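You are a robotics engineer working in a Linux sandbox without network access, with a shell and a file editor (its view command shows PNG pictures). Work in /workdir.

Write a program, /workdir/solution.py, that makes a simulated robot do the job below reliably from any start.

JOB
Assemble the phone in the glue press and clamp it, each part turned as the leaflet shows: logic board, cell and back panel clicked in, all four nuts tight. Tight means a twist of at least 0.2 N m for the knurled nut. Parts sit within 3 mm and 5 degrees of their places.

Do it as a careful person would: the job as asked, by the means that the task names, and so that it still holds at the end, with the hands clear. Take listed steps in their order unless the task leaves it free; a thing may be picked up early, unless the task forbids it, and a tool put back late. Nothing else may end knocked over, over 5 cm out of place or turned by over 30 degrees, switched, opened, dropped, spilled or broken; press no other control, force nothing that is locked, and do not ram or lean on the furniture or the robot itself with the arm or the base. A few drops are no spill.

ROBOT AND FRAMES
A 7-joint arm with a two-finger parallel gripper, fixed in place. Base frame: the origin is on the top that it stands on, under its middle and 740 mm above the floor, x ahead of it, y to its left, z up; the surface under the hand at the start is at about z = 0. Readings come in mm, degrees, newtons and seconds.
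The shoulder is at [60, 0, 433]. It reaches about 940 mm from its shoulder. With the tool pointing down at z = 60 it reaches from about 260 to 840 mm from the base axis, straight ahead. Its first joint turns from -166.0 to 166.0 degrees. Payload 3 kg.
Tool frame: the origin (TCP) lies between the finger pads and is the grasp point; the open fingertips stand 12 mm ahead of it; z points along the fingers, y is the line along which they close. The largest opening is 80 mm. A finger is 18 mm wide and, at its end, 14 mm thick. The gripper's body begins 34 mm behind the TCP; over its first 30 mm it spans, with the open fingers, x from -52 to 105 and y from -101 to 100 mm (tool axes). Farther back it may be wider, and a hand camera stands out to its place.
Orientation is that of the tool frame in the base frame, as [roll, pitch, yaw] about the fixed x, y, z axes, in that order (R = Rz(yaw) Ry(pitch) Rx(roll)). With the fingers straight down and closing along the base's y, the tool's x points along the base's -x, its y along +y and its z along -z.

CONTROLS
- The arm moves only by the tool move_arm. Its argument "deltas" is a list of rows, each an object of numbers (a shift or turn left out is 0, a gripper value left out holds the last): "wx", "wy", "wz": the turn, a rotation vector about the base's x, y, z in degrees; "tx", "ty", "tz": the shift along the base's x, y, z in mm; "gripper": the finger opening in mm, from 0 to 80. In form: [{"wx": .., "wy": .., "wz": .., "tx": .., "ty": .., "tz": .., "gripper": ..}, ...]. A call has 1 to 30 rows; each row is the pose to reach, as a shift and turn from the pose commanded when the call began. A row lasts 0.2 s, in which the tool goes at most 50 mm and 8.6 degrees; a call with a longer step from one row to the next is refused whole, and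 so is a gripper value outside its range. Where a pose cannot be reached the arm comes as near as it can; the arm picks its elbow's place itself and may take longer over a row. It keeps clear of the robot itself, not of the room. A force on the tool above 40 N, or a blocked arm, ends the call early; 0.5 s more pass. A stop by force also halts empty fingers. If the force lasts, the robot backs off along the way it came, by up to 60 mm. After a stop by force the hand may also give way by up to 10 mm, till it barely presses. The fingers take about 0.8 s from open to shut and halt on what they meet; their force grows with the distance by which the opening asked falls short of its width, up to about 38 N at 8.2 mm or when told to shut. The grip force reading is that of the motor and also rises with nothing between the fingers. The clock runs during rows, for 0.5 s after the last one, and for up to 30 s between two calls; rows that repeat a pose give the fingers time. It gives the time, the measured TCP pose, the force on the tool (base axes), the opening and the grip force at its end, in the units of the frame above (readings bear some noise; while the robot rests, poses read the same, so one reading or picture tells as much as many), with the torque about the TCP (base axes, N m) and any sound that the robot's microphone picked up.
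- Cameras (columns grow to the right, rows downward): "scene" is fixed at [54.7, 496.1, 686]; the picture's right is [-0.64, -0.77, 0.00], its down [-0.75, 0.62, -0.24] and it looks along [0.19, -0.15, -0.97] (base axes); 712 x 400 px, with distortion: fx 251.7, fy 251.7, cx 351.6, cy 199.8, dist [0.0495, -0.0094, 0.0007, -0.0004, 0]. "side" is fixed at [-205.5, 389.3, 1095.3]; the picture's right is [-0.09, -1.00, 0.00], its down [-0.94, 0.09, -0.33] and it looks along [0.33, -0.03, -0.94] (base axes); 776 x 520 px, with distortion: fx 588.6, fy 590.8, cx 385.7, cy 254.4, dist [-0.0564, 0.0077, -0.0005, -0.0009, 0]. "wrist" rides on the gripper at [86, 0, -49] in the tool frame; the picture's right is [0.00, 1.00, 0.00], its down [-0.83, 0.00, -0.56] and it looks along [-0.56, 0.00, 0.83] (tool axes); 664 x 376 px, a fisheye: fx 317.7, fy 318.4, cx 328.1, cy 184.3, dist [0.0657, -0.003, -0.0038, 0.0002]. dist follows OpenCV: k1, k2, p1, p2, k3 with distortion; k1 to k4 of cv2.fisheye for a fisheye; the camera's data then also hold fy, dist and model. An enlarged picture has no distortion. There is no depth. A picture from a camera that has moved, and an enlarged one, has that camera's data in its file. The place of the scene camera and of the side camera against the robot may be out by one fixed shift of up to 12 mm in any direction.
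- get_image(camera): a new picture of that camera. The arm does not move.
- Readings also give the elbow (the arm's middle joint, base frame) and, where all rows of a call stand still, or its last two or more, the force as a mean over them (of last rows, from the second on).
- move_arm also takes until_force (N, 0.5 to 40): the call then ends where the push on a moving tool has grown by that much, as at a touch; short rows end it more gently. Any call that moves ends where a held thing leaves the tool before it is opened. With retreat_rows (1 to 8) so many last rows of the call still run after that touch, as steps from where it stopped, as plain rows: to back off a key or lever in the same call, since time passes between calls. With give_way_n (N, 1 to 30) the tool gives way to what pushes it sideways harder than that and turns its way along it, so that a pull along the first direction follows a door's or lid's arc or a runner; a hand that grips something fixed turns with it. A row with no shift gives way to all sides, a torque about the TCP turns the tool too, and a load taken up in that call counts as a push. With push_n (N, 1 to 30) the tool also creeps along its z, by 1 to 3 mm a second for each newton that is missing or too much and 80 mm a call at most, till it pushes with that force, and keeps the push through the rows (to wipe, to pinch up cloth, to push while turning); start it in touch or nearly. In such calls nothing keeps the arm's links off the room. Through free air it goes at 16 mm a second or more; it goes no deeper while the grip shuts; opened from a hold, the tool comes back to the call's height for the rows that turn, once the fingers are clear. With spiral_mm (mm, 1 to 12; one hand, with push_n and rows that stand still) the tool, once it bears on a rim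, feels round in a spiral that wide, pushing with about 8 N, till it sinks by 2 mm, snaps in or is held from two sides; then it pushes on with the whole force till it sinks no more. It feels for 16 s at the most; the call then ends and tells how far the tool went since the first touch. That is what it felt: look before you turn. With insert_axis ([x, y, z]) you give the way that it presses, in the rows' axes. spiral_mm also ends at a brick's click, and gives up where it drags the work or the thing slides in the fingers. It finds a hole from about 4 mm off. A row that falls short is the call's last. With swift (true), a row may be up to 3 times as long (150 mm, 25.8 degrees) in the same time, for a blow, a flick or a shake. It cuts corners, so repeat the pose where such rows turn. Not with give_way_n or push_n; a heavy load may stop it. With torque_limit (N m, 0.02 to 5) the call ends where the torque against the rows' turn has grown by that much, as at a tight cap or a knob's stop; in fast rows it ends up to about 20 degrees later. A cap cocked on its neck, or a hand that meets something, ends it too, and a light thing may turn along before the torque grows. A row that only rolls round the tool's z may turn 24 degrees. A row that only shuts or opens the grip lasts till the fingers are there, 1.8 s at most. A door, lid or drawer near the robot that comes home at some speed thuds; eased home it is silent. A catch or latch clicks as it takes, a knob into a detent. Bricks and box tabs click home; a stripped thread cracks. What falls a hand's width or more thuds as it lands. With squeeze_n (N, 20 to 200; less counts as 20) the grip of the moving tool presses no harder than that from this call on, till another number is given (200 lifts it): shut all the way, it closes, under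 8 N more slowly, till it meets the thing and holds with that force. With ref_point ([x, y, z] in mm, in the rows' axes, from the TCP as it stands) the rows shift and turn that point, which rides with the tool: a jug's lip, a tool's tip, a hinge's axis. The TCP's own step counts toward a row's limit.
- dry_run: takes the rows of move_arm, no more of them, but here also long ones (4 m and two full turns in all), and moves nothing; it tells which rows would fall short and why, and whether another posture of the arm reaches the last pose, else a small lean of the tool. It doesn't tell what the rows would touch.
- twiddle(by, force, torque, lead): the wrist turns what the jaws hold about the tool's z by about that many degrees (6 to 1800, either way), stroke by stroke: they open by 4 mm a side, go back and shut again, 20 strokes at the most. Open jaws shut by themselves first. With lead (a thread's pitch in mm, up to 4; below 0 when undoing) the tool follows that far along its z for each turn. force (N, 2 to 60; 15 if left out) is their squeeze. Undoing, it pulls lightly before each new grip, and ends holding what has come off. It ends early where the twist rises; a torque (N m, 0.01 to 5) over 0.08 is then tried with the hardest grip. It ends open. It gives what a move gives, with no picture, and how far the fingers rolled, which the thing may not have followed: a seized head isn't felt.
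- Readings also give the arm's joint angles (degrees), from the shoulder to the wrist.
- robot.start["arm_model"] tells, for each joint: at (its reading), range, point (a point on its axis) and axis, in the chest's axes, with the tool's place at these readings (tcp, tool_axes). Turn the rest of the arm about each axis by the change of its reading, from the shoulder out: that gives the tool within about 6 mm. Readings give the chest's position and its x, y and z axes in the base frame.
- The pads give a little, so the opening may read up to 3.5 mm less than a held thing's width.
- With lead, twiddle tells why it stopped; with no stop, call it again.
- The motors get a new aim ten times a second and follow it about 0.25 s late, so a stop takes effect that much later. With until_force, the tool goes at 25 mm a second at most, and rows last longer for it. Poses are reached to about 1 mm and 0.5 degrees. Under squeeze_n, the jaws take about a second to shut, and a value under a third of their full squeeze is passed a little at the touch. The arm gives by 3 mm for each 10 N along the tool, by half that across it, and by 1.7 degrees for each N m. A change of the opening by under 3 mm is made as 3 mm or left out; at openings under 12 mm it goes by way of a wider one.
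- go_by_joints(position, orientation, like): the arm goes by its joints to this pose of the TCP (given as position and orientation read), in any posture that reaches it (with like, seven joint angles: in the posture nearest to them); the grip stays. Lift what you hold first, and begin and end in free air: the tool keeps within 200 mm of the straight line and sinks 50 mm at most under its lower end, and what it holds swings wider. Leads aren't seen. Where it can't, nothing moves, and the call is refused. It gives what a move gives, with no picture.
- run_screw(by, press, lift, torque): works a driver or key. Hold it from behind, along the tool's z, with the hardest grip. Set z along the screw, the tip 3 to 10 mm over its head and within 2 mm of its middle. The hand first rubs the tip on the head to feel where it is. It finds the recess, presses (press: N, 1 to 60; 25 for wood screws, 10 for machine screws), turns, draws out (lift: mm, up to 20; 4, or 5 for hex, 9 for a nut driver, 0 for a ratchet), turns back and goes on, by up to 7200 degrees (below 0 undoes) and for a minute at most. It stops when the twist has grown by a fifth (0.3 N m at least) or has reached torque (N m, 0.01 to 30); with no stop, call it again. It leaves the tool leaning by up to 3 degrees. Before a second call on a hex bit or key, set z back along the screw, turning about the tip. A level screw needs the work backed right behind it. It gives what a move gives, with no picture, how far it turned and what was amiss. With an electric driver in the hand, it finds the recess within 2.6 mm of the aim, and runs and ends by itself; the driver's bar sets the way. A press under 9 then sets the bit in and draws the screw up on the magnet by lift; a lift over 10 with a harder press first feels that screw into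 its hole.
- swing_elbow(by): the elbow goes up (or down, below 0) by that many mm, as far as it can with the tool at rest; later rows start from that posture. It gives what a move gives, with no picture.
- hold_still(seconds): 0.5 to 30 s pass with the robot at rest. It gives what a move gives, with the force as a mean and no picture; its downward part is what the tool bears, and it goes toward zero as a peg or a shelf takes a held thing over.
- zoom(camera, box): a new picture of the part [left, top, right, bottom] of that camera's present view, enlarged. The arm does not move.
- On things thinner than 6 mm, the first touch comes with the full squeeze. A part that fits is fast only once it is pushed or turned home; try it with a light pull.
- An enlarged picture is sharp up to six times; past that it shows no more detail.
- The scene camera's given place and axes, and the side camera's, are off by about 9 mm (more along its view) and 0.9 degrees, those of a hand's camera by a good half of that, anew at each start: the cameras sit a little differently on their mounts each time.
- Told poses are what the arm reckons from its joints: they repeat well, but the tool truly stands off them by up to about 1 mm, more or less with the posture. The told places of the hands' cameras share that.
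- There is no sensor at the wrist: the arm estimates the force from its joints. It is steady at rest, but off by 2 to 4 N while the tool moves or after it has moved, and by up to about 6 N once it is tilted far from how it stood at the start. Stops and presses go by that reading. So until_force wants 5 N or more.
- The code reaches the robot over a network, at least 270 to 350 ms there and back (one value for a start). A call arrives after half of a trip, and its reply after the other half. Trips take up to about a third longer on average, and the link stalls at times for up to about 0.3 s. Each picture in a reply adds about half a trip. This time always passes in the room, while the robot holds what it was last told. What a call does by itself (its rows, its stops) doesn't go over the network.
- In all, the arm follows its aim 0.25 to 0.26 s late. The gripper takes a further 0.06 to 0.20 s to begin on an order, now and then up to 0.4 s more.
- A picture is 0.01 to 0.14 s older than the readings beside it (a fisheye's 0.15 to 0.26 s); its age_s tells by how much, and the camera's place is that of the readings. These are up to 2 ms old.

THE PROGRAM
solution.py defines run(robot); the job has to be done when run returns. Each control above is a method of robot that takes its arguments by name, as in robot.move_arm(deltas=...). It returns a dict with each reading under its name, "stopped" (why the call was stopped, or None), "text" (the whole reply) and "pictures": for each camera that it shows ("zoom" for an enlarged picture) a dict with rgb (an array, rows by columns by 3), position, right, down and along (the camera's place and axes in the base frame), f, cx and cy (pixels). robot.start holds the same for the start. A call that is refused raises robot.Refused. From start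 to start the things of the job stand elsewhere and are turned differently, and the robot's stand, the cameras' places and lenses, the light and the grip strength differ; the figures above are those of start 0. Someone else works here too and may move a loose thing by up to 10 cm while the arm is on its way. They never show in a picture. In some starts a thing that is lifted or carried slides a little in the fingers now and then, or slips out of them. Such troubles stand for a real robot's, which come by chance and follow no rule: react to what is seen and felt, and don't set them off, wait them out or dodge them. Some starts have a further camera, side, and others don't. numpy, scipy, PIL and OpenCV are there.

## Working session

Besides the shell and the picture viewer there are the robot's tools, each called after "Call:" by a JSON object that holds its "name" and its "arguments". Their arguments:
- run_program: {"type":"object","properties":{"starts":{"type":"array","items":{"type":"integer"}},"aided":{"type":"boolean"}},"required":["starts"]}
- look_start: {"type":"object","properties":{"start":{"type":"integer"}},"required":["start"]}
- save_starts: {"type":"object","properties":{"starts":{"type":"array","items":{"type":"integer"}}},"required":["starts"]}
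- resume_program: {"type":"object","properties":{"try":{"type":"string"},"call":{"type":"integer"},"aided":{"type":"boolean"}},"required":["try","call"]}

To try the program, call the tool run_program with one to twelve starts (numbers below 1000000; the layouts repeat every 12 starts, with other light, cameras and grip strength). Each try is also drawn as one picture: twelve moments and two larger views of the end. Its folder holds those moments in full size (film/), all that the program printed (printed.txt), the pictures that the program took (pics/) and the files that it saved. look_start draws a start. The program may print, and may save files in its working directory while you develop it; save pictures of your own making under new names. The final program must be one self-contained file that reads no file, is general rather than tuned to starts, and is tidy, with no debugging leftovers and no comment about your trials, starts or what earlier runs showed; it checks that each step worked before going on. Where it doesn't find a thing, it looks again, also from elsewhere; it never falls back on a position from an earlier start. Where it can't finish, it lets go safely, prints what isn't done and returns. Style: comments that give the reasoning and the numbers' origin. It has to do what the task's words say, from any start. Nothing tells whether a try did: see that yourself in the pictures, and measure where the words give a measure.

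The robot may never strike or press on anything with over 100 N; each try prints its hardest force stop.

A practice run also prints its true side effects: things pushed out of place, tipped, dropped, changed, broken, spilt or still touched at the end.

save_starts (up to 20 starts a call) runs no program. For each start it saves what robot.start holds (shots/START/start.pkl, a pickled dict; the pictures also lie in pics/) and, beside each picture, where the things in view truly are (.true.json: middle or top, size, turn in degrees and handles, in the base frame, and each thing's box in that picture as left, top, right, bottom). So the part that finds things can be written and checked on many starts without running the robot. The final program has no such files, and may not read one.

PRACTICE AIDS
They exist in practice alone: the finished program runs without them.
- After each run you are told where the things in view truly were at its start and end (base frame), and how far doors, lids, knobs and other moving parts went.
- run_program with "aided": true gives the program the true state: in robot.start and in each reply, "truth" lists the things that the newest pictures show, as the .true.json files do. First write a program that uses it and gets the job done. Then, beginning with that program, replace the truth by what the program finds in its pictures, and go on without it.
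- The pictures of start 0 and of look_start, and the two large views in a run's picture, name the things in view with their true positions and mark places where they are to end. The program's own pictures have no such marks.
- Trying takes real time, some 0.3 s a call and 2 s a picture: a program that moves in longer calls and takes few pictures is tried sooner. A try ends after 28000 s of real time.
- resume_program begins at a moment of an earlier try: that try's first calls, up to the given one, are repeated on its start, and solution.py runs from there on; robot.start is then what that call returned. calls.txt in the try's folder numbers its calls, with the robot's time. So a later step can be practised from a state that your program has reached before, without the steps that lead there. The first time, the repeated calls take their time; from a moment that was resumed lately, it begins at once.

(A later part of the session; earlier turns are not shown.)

```bash
cd /workdir && cat src/j_scout.py src/f_stray.py
```

```text
# ----------------------------------------------------------------------------
# Finding out where everything is.
# ----------------------------------------------------------------------------


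class Scout:
    def __init__(self, pilot):
        self.pilot, self.arm, self.room = pilot, pilot.arm, pilot.room
        self.last_seen = None   # the pose that a missing thing had
        self.overview = []      # the newest pictures of the whole table

    def press_from_above(self, spots):
        """A picture of the press and its pose in it, looked for round each spot in turn."""
        for spot in spots:
            if not self.pilot.go_to_see(spot, 440):
                continue
            for _, guess in search(PRESS, self.pilot.look(spot, 560), spot, 560, 0, 2):
                view = self.pilot.look(guess[:3, 3], 320)
                place, support = find_press(view, guess[:3, 3], 320)
                if support > 0.45:
                    # The arrow is the only light patch on the dark base.
                    ends = [apply(place, at_height(patch_points(rect(5, 8, x)), BASE_TOP)) for x in (-77, 77)]
                    light = [sample(view.rgb, view.project(end)).mean() for end in ends]
                    return view, place @ pose(yaw=180 * (light[1] > light[0]))
        raise Trouble("the press was not found")

    def leaflet_from_above(self):
        """A picture of the leaflet and its pose. It is the one tall thing on the table."""
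        press = self.room.press
        for x in (0, 100, -100):
            middle = apply(press, (x, 270, 135))
            if self.pilot.go_to_see(middle, 440, 15, cost=lambda tool: (inv(press) @ tool @ MOUNT)[1, 3] / 100):
                view = self.pilot.look(middle, 700)
                score, place = find_leaflet(view, press)
                if score > 0.4:
                    return view, place
        raise Trouble("the leaflet was not found")

    def calibrate_camera(self):
        """Look at the press from four sides: where it seems to move, the camera is off on its mount."""
        views, places, tried = [], [], []

        def sameness(tool):
            return max((tool[:2, 0] @ other[:2, 0] for other in tried), default=0) * 6

        for distance, slant in ((260, 15), (200, 15), (220, 30), (200, 15)) * 2:
            middle = apply(self.room.press, (0, 0, 20))
            if len(views) < 4 and self.pilot.go_to_see(middle, distance, slant, (0,), sameness):
                tried.append(self.arm.tcp)
                view = self.pilot.look(middle, 230)
                place, support = find_press(view, middle, 260)
                if support > 0.78:
                    views.append(view)
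                    places.append(place @ pose(yaw=180 * (place[:2, 0] @ self.room.press[:2, 0] < 0)))
                    self.arm.fix, press, _ = calibrate(views, places)
                    self.room.set_press(pose(*press[:3, 3], yaw_of(press)))
        if len(views) < 2:
            raise Trouble("the wrist camera does not show the press clearly")

    def survey(self, pictures):
        """Find the press, the leaflet and all the parts. The start's pictures only tell where to look first."""
        hints = sorted((hit for picture in pictures for hit in search(PRESS, View(picture), (300, 0), 1800, 0, 2)),
                       key=lambda hit: -hit[0])
        view, press = self.press_from_above([place[:3, 3] for _, place in hints[:3]] + [
            apply(pose(yaw=yaw), (450, 0, 0)) for yaw in (0, 40, -40, 80, -80, 120, -120)])
        self.arm.fix, press, _ = calibrate([view], [press])
        self.room.set_press(pose(*press[:2, 3], 0, yaw_of(press)))
        view, leaflet = self.leaflet_from_above()
        self.room.set_leaflet(leaflet, 20)
        self.calibrate_camera()
        self.scan(0)
        view.camera = view.told @ self.arm.fix
        leaflet, support = fit(LEAFLET, leaflet, [view] + self.overview, (6, 6, 0.5, 0.2, 0.2, 1.5), self.room.stand)
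        self.room.set_leaflet(leaflet, 4 if support > 0.6 else 10)
        for kind in KINDS:
            # Of the turns that look alike, take the one that is laid out as it is to be built in.
            self.room.things += [Thing(kind, kind.likest(place, self.room.press)) for place in self.take_stock(kind)]

    def scan(self, attempt):
        """Pictures of the table, which is 1300 x 830 mm with the press near its middle; each attempt from elsewhere."""
        columns = (-400, -200, 0, 200, 400) if attempt % 2 == 0 else (-500, -300, -100, 100, 300, 500)
        rows = (190, -80) if attempt % 2 == 0 else (260, 30, -200)
        self.overview = []
        for k, x in enumerate(columns):
            for y in rows[::(-1) ** k]:
                spot = apply(self.room.press, (x, y, 10))
                if self.pilot.go_to_see(spot, 330, 15 * min(attempt, 2), (15, 30)):
                    self.overview.append(self.pilot.look(spot, 430))

    def take_stock(self, kind):
        """The places of the things of a kind that the overview shows as laid out, and that are not yet known."""
        others = self.room.screen()

        def doubt(place):
            middle = apply(place, kind.middle)
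            if any(norm((middle - thing.middle)[:2]) < 0.6 * min(kind.size[:2]) for thing in self.room.of(kind)):
                return 0
            return 0.6 if 0 < others.heights(middle[None])[0] < 100 else 1      # it may be a detail of another thing

        return sightings(kind, self.overview, self.room.walls(), doubt)

    def miss(self, thing):
        self.room.things.remove(thing)
        self.last_seen = thing.place

    def seek(self, kind):
        """Find a missing thing: where it was, then farther and farther round there, then on the whole table."""
        room, last, self.last_seen, refuted = self.room, self.last_seen, None, []

        def is_at(point):
            if any(norm(point - other) < 12 for other in refuted):
                return False
            views = self.views_of(point, 200, 2.4 * kind.radius + 60)
            place, worth = self.locate(kind, point, views)
            if worth > 0.3:
                room.things.append(Thing(kind, kind.likest(place, room.press if last is None else last), True))
            elif worth < 0.15:
                refuted.append(point)
            return worth > 0.3

        if last is not None:
            near = apply(last, kind.middle)
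            near[2] = min(near[2], room.screen().heights(near[None])[0] + RAIL_TOP, STUD_TOP)
            if is_at(near):
                return
            for field in (240, 330, 440):
                if any(map(is_at, self.leads(kind, self.views_of(np.r_[near[:2], 10], field + 20, field)))):
                    return
        for attempt in range(3):
            self.scan(attempt)
            if (any(is_at(apply(place, kind.middle)) for place in self.take_stock(kind))
                    or any(map(is_at, self.leads(kind, self.overview)))):
                return
        raise Trouble(f"no {kind.name} was found")

    def locate(self, kind, point, views, *without):
        views = [view for view in views if view.inside(view.project(point), 10)]
        if not views:
            return None, 0
        return locate(kind, point, 20 + kind.radius / 4, views,
                      self.room.screen(*without), self.room.known(*without))

    def leads(self, kind, views):
        """The few points at which wide pictures most likely show a missing thing."""
        known, points, found = self.room.known(), [], []
        for _, point in sorted((hit for view in views for hit in suspects(kind, view, known, RAIL_TOP)),
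                               key=lambda hit: -hit[0]):
            if len(points) < 4 + 2 * len(views) and all(norm(point - other) > 12 for other in points):
                points.append(point)
                found.append(self.locate(kind, point, views))
        return [apply(place, kind.middle) for place, worth in sorted(found, key=lambda f: -f[1])[:4] if worth > 0.08]

    def views_of(self, point, distance, field):
        """Pictures of the point along two lines of sight, with little turning of the hand."""
        views = []

        def cost(tool):
            sight = unit((tool @ MOUNT)[:3, 3] - point)
            return (norm(turn_between(tool, self.arm.tcp)) / 20 + self.pilot.dice.random() / 2
                    + 4 * any(unit(view.eye - point) @ sight > 0.93 for view in views))

        for slant in (15, 30):
            if self.pilot.go_to_see(point, distance, slant, cost=cost):
                views.append(self.pilot.look(point, field))
        return views

    def measure(self, thing, views):
        """Update a loose thing's pose from close pictures. False if they, or the newest, do not show it."""
        kind, screen = thing.kind, self.room.screen(thing)
        newest, views = views[-1:], showing(views, apply(thing.place, UP * kind.top), screen)
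        if not views:
            return False
        best = (judge(kind, thing.place, views, screen, (2, 2, 2, 4, 4, 4), 4) if thing.stray else
                examine(kind, thing.place, views, screen, 0.7 if kind.period else 0.83))
        # A right pose is mostly surer than 0.8. Lettering, glare or two long edges can trap the fit at a wrong one.
        if best[1] < 0.82 and not thing.stray:
            for _, guess in search(kind, views[-1], thing.middle, 2 * kind.radius + 40, kind.level, 2):
                best = better(best, examine(kind, guess, views, screen, 0), 0.04)
        if best[1] < 0.7 and len(views) > 1:
            guess, worth = self.locate(kind, thing.middle, views, thing)
            if worth > 0.3:
                best = better(best, judge(kind, kind.likest(guess, thing.place), views, screen, (1, 1, 1, 2, 2, 2), 2))
        flat = kind.levelled(best[0])
        if norm(turn_between(flat, best[0])) < 3:
            # It lies flat, so at one of the known levels.
            levels = np.r_[self.room.press[2, 3] + np.r_[0, TRAY_TOP, RAIL_TOP], screen.heights(apply(flat, kind.skin))]
            rises, own = levels - kind.lowest(flat), np.abs(flat[2, :3])
            best = better(judge(kind, shifted(flat, UP * rises[np.abs(rises).argmin()]), views, screen,
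                                np.r_[2 - 1.6 * own, 0.3 + 1.7 * own], 4), best)
        place, sure = best
        if sure < (0.33 if thing.stray else 0.45) or fit(kind.shape, place, newest, (0.3,) * 6, screen, 0)[1] < 0.35:
            return False
        thing.place = kind.likest(place, thing.place)
        return True

    def measure_press(self, views, inside):
        """Update the press's pose from close pictures, with `inside` by the chassis in it. False if unclear."""
        room = self.room
        chassis = room.of(CHASSIS)[0] if inside else None
        shape, seat = (CHASSIS.shape, chassis.seat) if inside else (PRESS.shape, np.eye(4))
        place, support = fit(shape, room.press @ seat, views, (1, 1, 0.5, 0.1, 0.1, 0.4),
                             room.screen(chassis or PRESS), 0.7, 4)
        if support > 0.45:
            room.set_press(pose(*(place @ inv(seat))[:3, 3], yaw_of(place)))
        return support > 0.45

    def find_press_again(self):
        _, place = self.press_from_above([self.room.press[:3, 3]])
        self.room.set_press(pose(*place[:2, 3], self.room.press[2, 3], yaw_of(place)))

    def measure_hold(self):
        """Update how the held thing sits in the fingers."""
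        pilot, kind = self.pilot, self.pilot.held.kind
        place = self.arm.tcp @ pilot.hold
        view = self.arm.look(apply(place, kind.middle), 2.4 * kind.radius + 16)
        place, sure = find_held(kind, place, self.arm.tcp @ twist((0, 0, TIP - 2)), view)
        if sure > 0.35:
            pilot.hold = kind.likest(inv(self.arm.tcp) @ place, pilot.hold)
        return sure > 0.35

    def tie_heights(self, rise):
        """The fingertips found the press that much higher than the pictures did: so is the camera, then."""
        self.arm.fix = twist(MOUNT[2, :3] * -rise) @ self.arm.fix
        self.room.set_press(shifted(self.room.press, UP * rise))

    def bare_spots(self, thing):
        """Spots on the table, well within its edges, with room for the thing and the hand; the best first."""
        room, radius, found = self.room, thing.kind.radius, []
        grid = apply(room.press, np.dstack(np.meshgrid(np.arange(-590, 590, 4), np.arange(-320, 400, 4), [0])))
        spots, bare = grid[::4, ::4].reshape(-1, 3), 4 * bareness(self.overview, grid)[::4, ::4].ravel()
        reach = np.linalg.norm(spots[:, :2] - room.chain.shoulder[:2], axis=1)
        space = np.min([bare, room.screen(thing).distance(spots + 10 * UP, 200) - 20,
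                        room.walls().distance(spots + 70 * UP, 200) - 70], axis=0) - radius
        costs = (np.abs(reach - 480) / 100 - np.minimum(space, 60) / 30
                 + np.linalg.norm(spots - self.arm.tcp[:3, 3], axis=1) / 300)
        for k in np.argsort(costs):
            if space[k] > 2 and 280 < reach[k] < 740 and all(norm(spots[k] - spot) > 55 for spot in found):
                found.append(spots[k])
        return found[:12]
# ----------------------------------------------------------------------------
# Searching for a thing that has fallen or been moved. It may lie any way up, among the others.
# ----------------------------------------------------------------------------


def unexplained(view, known):
    """A mask of the picture without the fingers and without the edges of the known things."""
    mask = np.ones(view.rgb.shape[:2], np.float32)
    points = known.seen(view.eye, 0.5)[0]
    points = points[view.inside(view.project(points))]
    for point, uv in zip(points, np.rint(view.project(points)).astype(int).tolist()):
        cv2.circle(mask, uv, int(0.3 * view.scale(point) + 2), 0, -1)
    for corners in view.hand.corners:
        cv2.fillConvexPoly(mask, cv2.convexHull(np.rint(view.project(corners)).astype(np.int32)), 0)
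    return mask


def grain(kind):
    """The mm to a pixel at which a thing is searched for: it is then some 20 pixels across."""
    return np.sqrt(kind.size[:2].prod()) / 20


def attitudes(kind):
    """Turns for every way a thing can lie, less those that look alike, in sets that span 90 degrees of yaw."""
    tips = [twist(turn=pose(yaw=side)[:3, 0] * tip) for tip in np.arange(0, 180 / len(kind.ups) + 1, 22.5)
            for side in np.arange(0, kind.period or 1, 360 / max(1, 4 * round(4 * np.sin(np.radians(tip)))))]
    steps = round(0.4 * norm(kind.size) / grain(kind))        # its ends move by 2 pixels a step
    yaws = np.array([pose(yaw=90 * k / steps) for k in range(4 * steps)])
    return (yaws @ np.array(tips)[:, None])[..., :3, :3].reshape(-1, steps, 3, 3)


def sketches(kind, turns, middle, eye, step):
    """The thing's edges at each turn: points, directions and weights."""
    e = np.array(kind.shape.edges)
    counts = (np.linalg.norm(e[:, 3:6] - e[:, :3], axis=1) / step).astype(int) + 1
    k = np.repeat(np.arange(len(e)), counts)
    points, along = kind.shape.spots(k, np.concatenate([(np.arange(n) + 0.5) / n for n in counts]))
    to_eye = ((eye - middle) @ turns + kind.middle)[:, None] - points
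    first, second = ((to_eye * e[k, i:i + 3]).sum(-1) > 0 for i in (6, 9))
    weights = (first ^ second) + (first & second) * (1 - e[k, 12]) / 2      # an outline shows more surely
    turns = turns.transpose(0, 2, 1)
    return middle + (points - kind.middle) @ turns, along @ turns, weights


class Matcher:
    """Matches a kind of thing with the part of a picture that lies within `reach` mm of a point."""

    def __init__(self, kind, view, mask, middle, reach):
        self.kind, self.view, self.middle = kind, view, middle
        self.pixel, self.centre = grain(kind) * view.scale(middle), view.project(middle)
        self.size = fft.next_fast_len(int((2.2 * reach + 1.2 * norm(kind.size)) / grain(kind)))
        ticks = (np.arange(self.size) - self.size // 2) * self.pixel
        self.uv = self.centre + np.dstack(np.meshgrid(ticks, ticks))
        tones = sample(view.tones(round(max(0.6, 0.5 * self.pixel), 1)), self.uv)
        # Its outline has its own colour beside it.
        own = cv2.dilate(np.float32(likeness(chroma(np.exp(tones) - 40), kind.under)), np.ones((5, 5), np.uint8))
        free = sample(cv2.blur(mask, (int(self.pixel) + 1,) * 2), self.uv) * view.inside(self.uv)
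        self.spectrum = fft.fft2(edge_field(tones) * free * (0.3 + 0.7 * own))

    def pixels(self, points):
        """Rows and columns, from the middle."""
        return np.moveaxis(np.rint((self.view.project(points) - self.centre) / self.pixel).astype(int), -1, 0)[::-1]

    def scores(self, turns):
        """For each turn, a map of how much edge the thing explains there. An edge under 0.3 counts against it."""
        points, along, weights = sketches(self.kind, turns, self.middle, self.view.eye, 0.7 * grain(self.kind))
        (rows, columns), normals = self.pixels(points), self.view.normals(points, along)[1] @ (1, 1j)
        kernels = np.zeros((len(turns), self.size, self.size), np.complex64)
        for weight in (0.5, 1):         # edges that fall on one pixel count once
            i, j = np.nonzero(weights == weight)
            kernels[i, rows[i, j], columns[i, j]] = weight * normals[i, j] ** 2
        length = np.abs(kernels).sum((1, 2), keepdims=True)
        return fft.ifft2(self.spectrum * fft.fft2(kernels).conj()).real - 0.3 * length


def suspects(kind, view, known, level):
    """Scores and points, at about that level, where a wide picture may show the thing."""
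    middle, extent = view.field()
    matcher = Matcher(kind, view, unexplained(view, known), np.r_[middle, level], 0.42 * extent)
    best = np.zeros((matcher.size,) * 2, np.float32)
    for turns in attitudes(kind):
        best = np.maximum(best, matcher.scores(turns).max(0))
    return [(score, view.meet(matcher.uv[at], level)) for score, at in peaks(best, 14, 8, 8)]


def merit(kind, place, views, masks, screen):
    """How well the pictures bear out a pose by edges that nothing known explains, and by colours. About 1 at best."""
    hiding, step, gain = Shape().add(screen, edges=False).add(kind.shape, place, False), grain(kind) / 3, 0
    for view, mask in zip(views, masks):
        drawn = sketches(kind, place[None, :3, :3], apply(place, kind.middle), view.eye, step)
        points, along, weights = (part[0] for part in drawn)
        weights *= view.shows(points, hiding, 6) * np.linalg.norm(np.cross(along, unit(view.eye - points)), axis=1)
        uv, reach = view.project(points), max(2.5, 0.5 * view.scale(place[:3, 3]))
        found, _, clear = view.find_edges(points, along, reach)
        hits = np.minimum(1, 2 * clear) * np.exp(-(np.linalg.norm(found - uv, axis=1) / (0.7 * reach)) ** 4)
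        # By chance some four in ten find an edge.
        gain += weights @ np.where(sample(mask, uv) > 0.5, hits - 0.4, -0.05) * step / 0.6
    # It can't lie inside another thing, but it may have knocked one a little aside.
    points = apply(place, kind.skin * 0.8 + kind.middle * 0.2)
    sunk = (np.minimum(screen.distance(points), points[:, 2]) < -1).mean()
    outline = 2 * kind.size[:2].sum()
    return gain / len(views) / outline * paint_match(kind, place, views, screen) / (1 + (6 * sunk) ** 2)


def locate(kind, middle, reach, views, screen, known):
    """The pose of a thing whose middle is within reach of a point, from close pictures, and its merit."""
    ticks = np.arange(-reach, reach, grain(kind))
    spots = middle + np.stack(np.meshgrid(ticks, ticks, ticks), -1).reshape(-1, 3)
    spots = spots[(spots[:, 2] > 0) & (np.linalg.norm(spots - middle, axis=1) < reach)]
    masks = [unexplained(view, known) for view in views]
    matchers = [Matcher(kind, view, mask, middle, reach) for view, mask in zip(views, masks)]
    lookups = [(matcher, *(matcher.pixels(spots) + matcher.size // 2) % matcher.size) for matcher in matchers]
    guesses = []
    for turns in attitudes(kind):
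        scores = sum(matcher.scores(turns)[:, rows, columns] for matcher, rows, columns in lookups)
        i, j = np.unravel_index(scores.argmax(), scores.shape)
        place = np.eye(4)
        place[:3, :3], place[:3, 3] = turns[i], spots[j] - turns[i] @ kind.middle
        guesses.append((place, scores[i, j]))

    def weigh(guess):
        place = fit(kind.shape, guess, views, (grain(kind) + 1,) * 3 + (8, 8, 8), screen, 0.85, 2)[0]
        return place, merit(kind, place, views, masks, screen)

    best = surest(weigh(guess) for guess, _ in sorted(guesses, key=lambda guess: -guess[1])[:20])
    # Turned over, its body has the same outline.
    body = kind.shape.boxes[0].mean(0)
    for _ in range(2):
        best = surest([best] + [weigh(best[0] @ twist(body, 180 * axis) @ twist(-body)) for axis in np.eye(3)])
    return best
```

```bash
cd /workdir && cat src/i_plan.py src/h_pilot.py
```

```text
# ----------------------------------------------------------------------------
# Choosing how to hold a thing, so that the hand has room both where it lies and where it goes.
# ----------------------------------------------------------------------------

# Far things are reached only with the fingers leaning out, things beside the robot's mount with them
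# leaning in. Leaning the other way, past 35 degrees, would put the camera on the table; past 57, the back.
PITCHES = (0, 8, -8, 16, -16, 24, -24, 30, -30, 35, -35, 41, 46, 50, 54, 57)
OPEN_TO_TAKE, OPEN_TO_LEAVE = 7.0, 3.5      # beyond the thing's width; the jaws make no step under 3 mm
CARRY = STUD_TOP + 8                        # the height of a load's underside on its way
MOST_DROP = 15.0                            # from the guides' tops to the chassis's floor, and a little

# A pose to work at: its posture, the shift that takes the hand clear, and how far a load has to fall from it.
Way = namedtuple("Way", "cost tool joints back drop")
NO_WAY = Way(np.inf, None, None, None, 0)


def cheaper(first, second):
    return second if second.cost < first.cost else first


def fingers_at(point, yaw, pitch):
    """The tool pose whose fingertips reach down to the point. Leaning fingers work with their lower corner."""
    side, corner = np.copysign(1, pitch), np.interp(abs(pitch), (0, 24, 48, 72), (-9, -3, 0.5, 3.5))
    return pose(*point, yaw) @ hand((side * corner, 0, 0), 0, pitch) @ twist((9 * side, 0, -TIP))


def lean_cost(tools):
    lean = np.degrees(np.arccos(np.clip(-tools[..., 2, 2], -1, 1)))
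    return lean / 25 + (lean / 35) ** 2


def turns_of(kind):
    """A round thing may be taken, and put down, at any turn."""
    return np.array([pose(yaw=yaw) for yaw in ((0,) if kind.period else range(0, 360, 10))])


def spans_of(kind, place):
    """Where the fingers can span a thing that lies so.

    Each span is a frame in the top face with y across the thing, the length and the width there, the bites and a cost.
    """
    faces = [(0, 0, 0), (180, 0, 0), (0, 90, 0)] + [(0, -90, 0), (90, 0, 0), (-90, 0, 0)] * bool(kind.period)
    for turn in faces:
        face = twist(kind.middle, turn)
        if (place @ turns_of(kind) @ face)[:, 2, 2].max() > 0.5:
            size = np.abs(kind.size @ face[:3, :3])
            bites = (min(size[2] - 0.3, size[2] / 2 + 4),) if any(turn) else kind.bites
            for yaw in (0, 90, 180, 270) if kind.period else (0, 180) if turn[1] else (0,):
                length, width = size[1::-1] if yaw % 180 else size[:2]
                yield face @ pose(0, 0, size[2] / 2, yaw), length * bool(kind.period or turn[1]), width, bites, 0
    for yaw, x, y, width in kind.chips if place[2, 2] > 0.5 else ():
        yield from ((pose(x, y, kind.top, yaw + turn), 0, width, (kind.top - 2.4,), 4) for turn in (0, 180))


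def grips_of(kind, place, pitches=PITCHES):
    """Tool poses in the thing's frame, the widths that they span, and costs for being off its middle or shallow."""
    found = []
    for frame, length, width, bites, cost in spans_of(kind, place):
        step = 3 if length < 40 else 6
        steps = int(max(0, length / 2 - 3) / step)
        for off in np.arange(-steps, steps + 1) * step if width + OPEN_TO_TAKE < 80 else ():
            for pitch in pitches:
                for rank, bite in enumerate(bites):
                    tool = frame @ fingers_at((off, 0, -bite), 0, pitch) @ twist((0, -jaw_middle(width), 0))
                    found.append((tool, round(width, 2), cost + 4 * abs(off) / (length or 1) + 1.6 * rank ** 3))
    return [np.array(column) for column in zip(*found)]


def tipped_by(kind, places):
    """The angles between these poses and the right way up."""
    return np.degrees(np.arccos(np.clip((places[..., 2, :3] @ kind.ups.T).max(-1), -1, 1)))


def least_tip(kind, grips):
    """How near to the right way up a hand at the table's level can bring a thing that it holds so."""
    hands = np.array([hand((0, 0, 0), 0, pitch, roll) for pitch in range(-38, 59, 4) for roll in (-20, 0, 20)])
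    return tipped_by(kind, hands[:, None] @ np.linalg.inv(grips)).min(0)


class Planner:
    def __init__(self, room):
        self.room, self.chain = room, room.chain
        self.dice = np.random.default_rng(0)
        self.failed = []        # tool poses that did not work: the next try should be a different one

    def postures(self, tools, weight=1.0):
        """Postures for an array of tool poses, and their costs: endless where the arm does not reach."""
        joints, costs = np.zeros(tools.shape[:-2] + (7,)), np.full(tools.shape[:-2], np.inf)
        sane = (tools[..., 2, 2] < 0.1) & (np.abs(tools[..., 2, 1]) < 0.7)      # else the palm is under the table
        if sane.any():
            joints[sane], there = self.chain.solve(tools[sane])
            costs[sane] = np.where(there, self.chain.strain(joints[sane]), np.inf)
        for tool in self.failed:
            costs += 4 * np.exp(-(((tools - tool)[..., :3, :] / (0.4, 0.4, 0.4, 25)) ** 2).sum((-2, -1)))
        return joints, costs + weight * lean_cost(tools)

    @staticmethod
    def cheapest(judge, tools, joints, costs):
        """The best of the ways that `judge` makes of the poses; it can only add to their costs."""
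        best = NO_WAY
        for k in np.argsort(costs):
            if costs[k] >= best.cost:
                break
            best = cheaper(best, judge(costs[k], tools[k], joints[k]))
        return best

    def way(self, cost, obstacles, tool, joints, gap, back, drop=0):
        """The way to a pose, if the hand can go straight back from it by that shift.

        Near its own mount the robot keeps a clearance that is only roughly known, so being there costs.
        """
        tools = [shifted(tool, back * share) for share in (0, 0.3, 0.6, 1)]
        postures, there = self.chain.solve(tools, joints)
        if not (there.all() and np.abs(postures - joints).max() < 40
                and all(self.room.is_free(obstacles, t, gap, q, 0.5) for t, q in zip(tools[1:], postures[1:]))):
            return NO_WAY
        slack = np.mean([min(self.room.slacks(self.room.stand, t, gap, q, most=8)) for t, q in zip(tools, postures)])
        return Way(cost + (8 - slack) / 2, tool, joints, back, drop)

    def taker(self, thing, width):
        """A judge of poses to take the thing from."""
        # The trays' outlines are not known. The hand keeps above their level if it can, else above the thing's own.
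        low, gap = max(0, thing.kind.lowest(thing.place)), width + OPEN_TO_TAKE
        floors = [TRAY_TOP] * bool(2 * thing.middle[2] - low > TRAY_TOP + 2) + [low] * bool(low < TRAY_TOP - 1)
        rooms = [self.room.obstacles(floor=floor) for floor in floors or [low]]

        def judge(cost, tool, joints):
            best, raised = NO_WAY, shifted(tool, UP * thing.stray)      # the tips may touch what a stray thing lies on
            for rank, obstacles in enumerate(rooms):
                if self.room.is_free(obstacles, raised, gap, joints, 1):
                    cost += 2 * rank + (3 - min(self.room.slacks(obstacles, raised, gap, joints, most=3))) / 2
                    # It is best lifted straight up; failing that, it is drawn back along the fingers.
                    for k, out in enumerate((UP, -tool[:3, 2])):
                        if best.cost > cost + 0.1:
                            back = out * max(40, (CARRY - thing.place[2, 3]) / max(out[2], 0.6))
                            best = cheaper(best, self.way(cost + 0.1 * k, obstacles, tool, joints, gap, back))
                    break
            return best
        return judge

    def putter(self, thing, height, width, most_drop=MOST_DROP):
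        """A judge of poses to put the thing down from. Where the fingers have no room, they let go higher up."""
        obstacles, gap = self.room.obstacles(thing, 0), width + OPEN_TO_LEAVE + 1.5

        def judge(cost, tool, joints):
            def free(drop):
                return self.room.is_free(obstacles, shifted(tool, UP * drop), gap, joints, 0.7)

            low, drop = 0.0, 0.0 if free(0) else most_drop
            if drop and not free(drop):
                return NO_WAY
            while drop - low > 0.3:
                low, drop = (low, (low + drop) / 2) if free((low + drop) / 2) else ((low + drop) / 2, drop)
            back = UP * max(25, CARRY - height - drop)
            return self.way(cost + 0.4 * drop, obstacles, shifted(tool, UP * drop), joints, gap, back, drop)
        return judge

    def poses_to_put(self, kind, place, grips):
        """For each grip, all the tool poses that have the thing at the place."""
        tools = np.concatenate([place @ turns_of(kind) @ end @ grips[:, None] for end in kind.ends], 1)
        return (tools, *self.postures(tools, 2))

    def way_to_take(self, thing, place=None):
        """The best way to take the thing, with the cost of then putting it at the place, and the width held.

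        Without a place, it is to be held so that it can be put down the right way up, or as nearly so as can be.
        """
        kind = thing.kind
        grips, widths, costs = grips_of(kind, thing.place)
        takes = thing.place @ turns_of(kind) @ grips[:, None]
        takes = (takes, *self.postures(takes))
        if place is None:
            costs = costs + least_tip(kind, grips) / 4
        least = costs + takes[2].min(1)
        if place is not None:
            puts = self.poses_to_put(kind, place, grips)
            least += puts[2].min(1)
            putters = {width: self.putter(thing, place[2, 3], width) for width in set(widths)}
        takers = {width: self.taker(thing, width) for width in set(widths)}
        best = NO_WAY, 0
        for k in np.argsort(least):
            if least[k] >= best[0].cost:
                break
            way = self.cheapest(takers[widths[k]], *(part[k] for part in takes))
            cost = costs[k] + way.cost
            if place is not None and cost < best[0].cost:
                cost += self.cheapest(putters[widths[k]], *(part[k] for part in puts)).cost
            if cost < best[0].cost:
                best = way._replace(cost=cost), widths[k]
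        return best

    def way_to_put(self, thing, hold, width, place):
        """The best way to put the thing, as it is held, at the place."""
        puts = self.poses_to_put(thing.kind, place, inv(hold)[None])
        return self.cheapest(self.putter(thing, place[2, 3], width), *(part[0] for part in puts))

    def way_to_tip(self, thing, hold, width, spot):
        """The best way to set a thing that is held the wrong way up on the spot, so that it falls the right way."""
        kind = thing.kind
        tools = [hand(spot, yaw, pitch, roll) for yaw in range(0, 360, 30) for pitch in range(-44, 90, 4)
                 for roll in (0, -12, 12, -24, 24, -36, 36)]
        tools = np.array([shifted(tool, np.r_[(spot - apply(tool @ hold, kind.middle))[:2], -kind.lowest(tool @ hold)])
                          for tool in tools])
        joints, costs = self.postures(tools, 0)
        # A flat thing falls the right way from 65 degrees. That is worth letting go a little above the table.
        tipped = tipped_by(kind, tools @ hold)
        costs += tipped / 4 + np.maximum(0, tipped - 65) * 0.75 + 4 * np.abs(tools[:, 2, 1])
        return self.cheapest(self.putter(thing, 0, width, 2 * MOST_DROP), tools, joints, costs)

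    def way_to_touch(self, spot, without, leeway, drag=np.zeros(3)):
        """The best way to set the shut fingertips on a spot, or within the leeway of it along its x and y."""
        obstacles, point = self.room.obstacles(without, 0), spot[:3, 3]
        tools = np.array([hand(point, yaw_of(spot) + turn, pitch) @ twist((9 * np.sign(pitch), 0, -TIP))
                          for turn in range(0, 360, 30) for pitch in PITCHES[:11]])
        joints, costs = self.postures(tools, 4)
        shifts = np.dstack(np.meshgrid(*(np.linspace(-x, x, 5) for x in leeway), [0])).reshape(-1, 3)
        shifts = apply(pose(yaw=yaw_of(spot)), np.unique(shifts, axis=0))
        shares = np.linspace(0, 1, int(norm(drag) / 8) + 2)

        def judge(cost, tool, joints):
            free = all(self.room.is_free(obstacles, shifted(tool, drag * share), 0, joints, 1.5) for share in shares)
            return self.way(cost, obstacles, tool, joints, 0, UP * max(20, CARRY - point[2])) if free else NO_WAY

        return self.cheapest(judge, [shifted(tool, shift) for tool in tools for shift in shifts],
                             np.repeat(joints, len(shifts), 0),
                             (costs[:, None] + np.linalg.norm(shifts, axis=1) / 4).ravel())

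    def drags(self, thing):
        """Shifts, the best first, that bring a hemmed-in or leaning thing to lie flat with room for the fingers."""
        kind, others = thing.kind, self.room.screen(thing)
        flat = kind.levelled(thing.place)
        low, lean = kind.lowest(thing.place), np.cross(turn_between(flat, thing.place), UP)
        downhill = unit(lean) * (norm(lean) > 4)
        # Its outline is taken 1 mm small, for it may touch what hems it in.
        outline = apply(flat, (kind.skin - kind.middle) * (1 - 2 / kind.size) + kind.middle)
        grips, widths, costs = grips_of(kind, flat, (0,))
        found = []
        for bearing in range(0, 360, 20):
            way, level, luck = pose(yaw=bearing)[:3, 0], 2 * kind.lowest(flat) - low, 1.5 * self.dice.random()
            for length in np.arange(2, 2 * kind.radius + 40, 2):
                heights = np.maximum(others.heights(outline + way * length), min(low, TRAY_TOP))
                if heights.max() > level + 1:
                    if length > 6:      # at first it may seem to lie in what it touches
                        break
                    continue
                level = heights.max()
                if length < 12 or length % 6 == 0:
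                    place = shifted(flat, way * length + UP * (level + 1 - kind.lowest(flat)))
                    room = max(self.room.finger_slack(others, tool, width + OPEN_TO_TAKE, 4) - cost / 4
                               for grip, width, cost in zip(grips, widths, costs) if cost % 4 == 0
                               for tool in (place @ turns_of(kind)[::3] @ grip) if abs(tool[2, 1]) < 0.3)
                    # What it leans on or lies against may be a rail or a tray's edge, which are not known.
                    away = min(1, length / (1.5 * kind.radius)) * (1.5 + 2 * downhill @ way)
                    steady = (heights > level - 1).mean()
                    found.append((room + away + 3 * steady + luck - length / 60, way * length))
        return [shift for _, shift in sorted(found, key=lambda f: -f[0])]

    def way_to_turn(self, nut):
        """The best stroke for turning a nut clockwise: the way to its start, and the poses along it."""
        obstacles, gap = self.room.obstacles(), NUT.size[0] + OPEN_TO_TAKE
        # At this height the pads have the nut's rim all the way down the thread.
        point, best = apply(self.room.press @ nut.seat, UP), (NO_WAY, [])
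        for pitch in sorted(range(-36, 50, 4), key=abs):
            tools = np.array([fingers_at(point, -7.5 * k, pitch) for k in range(48)])
            tools = tools @ twist((0, -jaw_middle(NUT.size[0]), 0))
            joints, costs = self.postures(tools, 2)
            if costs.min() + 2 > best[0].cost:
                continue
            costs += [0 if np.isfinite(cost) and self.room.is_free(obstacles, tool, gap, q, 1.5) else np.inf
                      for tool, q, cost in zip(tools, joints, costs)]
            for first in range(48):
                # A stroke is under half a turn, for a row's turn counts from the call's start.
                for steps in (22, 16, 12, 8, 6, 5, 4, 3):
                    run = (first + np.arange(steps + 1)) % 48
                    cost = costs[run].mean() + 44 / steps
                    if cost < best[0].cost and np.abs(np.diff(joints[run], axis=0)).max() < 15:
                        way = self.way(cost, obstacles, tools[first], joints[first], gap, 30 * UP)
                        best = (way, tools[run]) if way.cost < best[0].cost else best
        return best
# ----------------------------------------------------------------------------
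# Getting about: routes through the joints' space, and places to look from.
# ----------------------------------------------------------------------------


class Pilot:
    def __init__(self, arm, room):
        self.arm, self.room, self.chain = arm, room, room.chain
        self.dice = np.random.default_rng(0)
        self.held = None        # the thing in the fingers
        self.hold = None        # its pose in the tool frame

    @property
    def load(self):
        return apply(self.hold, self.held.kind.skin) if self.held else None

    def look(self, point, field):
        """A picture in which the held thing counts as hiding what is behind it."""
        view = self.arm.look(point, field)
        if self.held:
            view.hand.add(self.held.kind.solid, self.arm.tcp @ self.hold, False)
        return view

    def ranked(self, tools, costs, seeds=None):
        """The numbers and postures of the poses that the arm reaches, the cheapest first."""
        joints, there = self.chain.solve(tools, seeds)
        costs = costs + self.chain.strain(joints) + np.abs(joints - self.arm.joints).max(1) / 150
        return [(k, joints[k]) for k in np.argsort(costs) if there[k]]

    def waypoints(self, start, end):
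        """Postures along the way from one to another, but lifted and drawn in or out."""
        seeds = np.linspace(start, end, 5)
        along = self.chain.forward(seeds)[0]
        tools, height = [], along[[0, -1], 2, 3].max()
        for tool in along:
            out = np.r_[tool[:2, 3] - self.chain.shoulder[:2], 0]
            tools += [shifted(tool, unit(out) * (r - norm(out)) + UP * (height + lift - tool[2, 3]))
                      for r in (norm(out), 0.8 * norm(out), 320, 420) for lift in (10, 60, 130, 220, 320)]
        joints, there = self.chain.solve(tools, np.repeat(seeds, len(tools) // len(seeds), 0))
        return joints[there]

    def route(self, start, end, clear):
        """The postures to stop at on the shortest way whose legs are clear. A leg is checked once it is wanted."""
        if clear(start, end):
            return [end]
        stops = np.array([start, end] + [q for q in self.waypoints(start, end) if clear(q, q)])
        places = self.chain.forward(stops)[0][:, :3, 3]
        lengths = np.linalg.norm(places[:, None] - places, axis=2) + np.abs(stops[:, None] - stops).max(2) + 100
        checked = set()
        while True:
            left, onward = dijkstra(lengths, indices=1, return_predecessors=True)
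            if np.isinf(left[0]):
                return []
            path = [0]
            while path[-1] != 1:
                a, b = path[-1], onward[path[-1]]
                if (a, b) not in checked and not clear(stops[a], stops[b]):
                    lengths[a, b] = lengths[b, a] = np.inf
                    break
                checked.add((a, b))
                path.append(b)
            else:
                return list(stops[path[1:]])

    def travel(self, goal, joints):
        """Go to the pose, in that posture, round all that is known to be in the way."""
        arm, obstacles, load, refused = self.arm, self.room.obstacles(self.held), self.load, []

        def clear(a, b):
            share = np.linspace(0, 1, int(np.abs(b - a).max() / 2) + 1 + (a is not b))[:, None]
            postures = a + (b - a) * share
            tools = self.chain.forward(postures)[0]
            path = tools[:, :3, 3]
            # go_by_joints refuses to stray by 200 mm or to sink by 50. Low down, a moved thing may stand anywhere.
            stray = np.linalg.norm(path - path[0] - (path[-1] - path[0]) * share, axis=1).max()
            lower_end = min(path[0, 2], path[-1, 2])
            return (stray < 170 and path[:, 2].min() > max(lower_end - 40, min(lower_end, 90) - 6)
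                    and not any(np.allclose(np.r_[a, b], leg, atol=1) for leg in refused)
                    and all(self.room.is_free(obstacles, tools[k], arm.gap, postures[k], spare, load)
                            for k in self.dice.permutation(len(tools))))

        for _ in range(5):
            for most in (9, 4):
                spare = min(min(self.room.slacks(obstacles, t, arm.gap, q, load, most))
                            for t, q in ((arm.tcp, arm.joints), (goal, joints))) - 1.5
                if route := self.route(arm.joints, joints, clear):
                    break
            for stop in route:
                leg = np.r_[arm.joints, stop]
                if not arm.go_by_joints(goal if stop is route[-1] else self.chain.forward(stop[None])[0][0], stop):
                    if arm.reply["stopped"]:
                        raise Trouble("stopped on the way: " + arm.reply["stopped"])
                    refused.append(leg)
                    break
            else:
                return bool(route)
        return False

    def go_to_view(self, point, tools, costs, seeds=None, spare=12):
        """Travel to the cheapest of the poses that is free and has the point in sight."""
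        walls, obstacles, load, tries = self.room.walls(), self.room.obstacles(self.held), self.load, 0
        for k, joints in self.ranked(tools, costs, seeds):
            hidden = walls.distance(point[None])[0] > 1 and walls.hides(point[None], (tools[k] @ MOUNT)[:3, 3])[0]
            if not hidden and self.room.is_free(obstacles, tools[k], self.arm.gap, joints, spare, load):
                tries += 1
                if self.travel(tools[k], joints):
                    return True
                if tries == 3:
                    break
        return False

    def go_to_see(self, point, distance, slant=0, pitches=(0, 15, 30), cost=lambda tool: 0):
        """Bring the camera to that distance from the point, to look down on it at about that slant."""
        tools, costs = [], []
        for lean, bearing in [(0, 0)] + [(s, b) for s in (15, 30, 45) for b in range(0, 360, 45)]:
            sight = (pose(yaw=bearing) @ twist(turn=(0, lean, 0)))[:3, 2]
            for turned in (hand((0, 0, 0), yaw, pitch) for yaw in range(0, 360, 30) for pitch in pitches):
                camera = turned @ MOUNT
                right, down, along = -sight @ camera[:3, :3]
                # The fingers come into the picture 17 degrees below its middle.
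                if abs(right) < 0.4 and -0.6 < down < 0.1:
                    tools.append(shifted(turned, point + distance * sight - camera[:3, 3]))
                    costs.append(abs(lean - slant) / 10 + 4 * (1 - along) + cost(tools[-1]))
        return self.go_to_view(point, tools, np.array(costs))

    def go_to_peek(self, point, hover, joints):
        """Go near the hover pose, to see the point along another line of sight: two lines give its depth."""
        first = unit((hover @ MOUNT)[:3, 3] - point)
        tools, costs = [], []
        for shift in [(0, 0, 60)] + [apply(pose(yaw=yaw), (out, 0, up)) for yaw in range(0, 360, 30)
                                     for out in (50, 90) for up in (25, 60, 100)]:
            tool = shifted(hover, shift)
            camera = tool @ MOUNT
            sight = unit(camera[:3, 3] - point)
            right, down, along = -sight @ camera[:3, :3]
            if abs(right) < 0.6 and -0.6 < down < 0.15:
                tools.append(tool)
                costs.append(max(0, 0.5 - norm(sight - first)) * 15 + 4 * (1 - sight[2]) + norm(shift) / 100)
        # A little chance in the choice gets a second look out of a glare.
        return bool(tools) and self.go_to_view(point, tools, costs + self.dice.random(len(costs)) / 2, joints, 6)
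```

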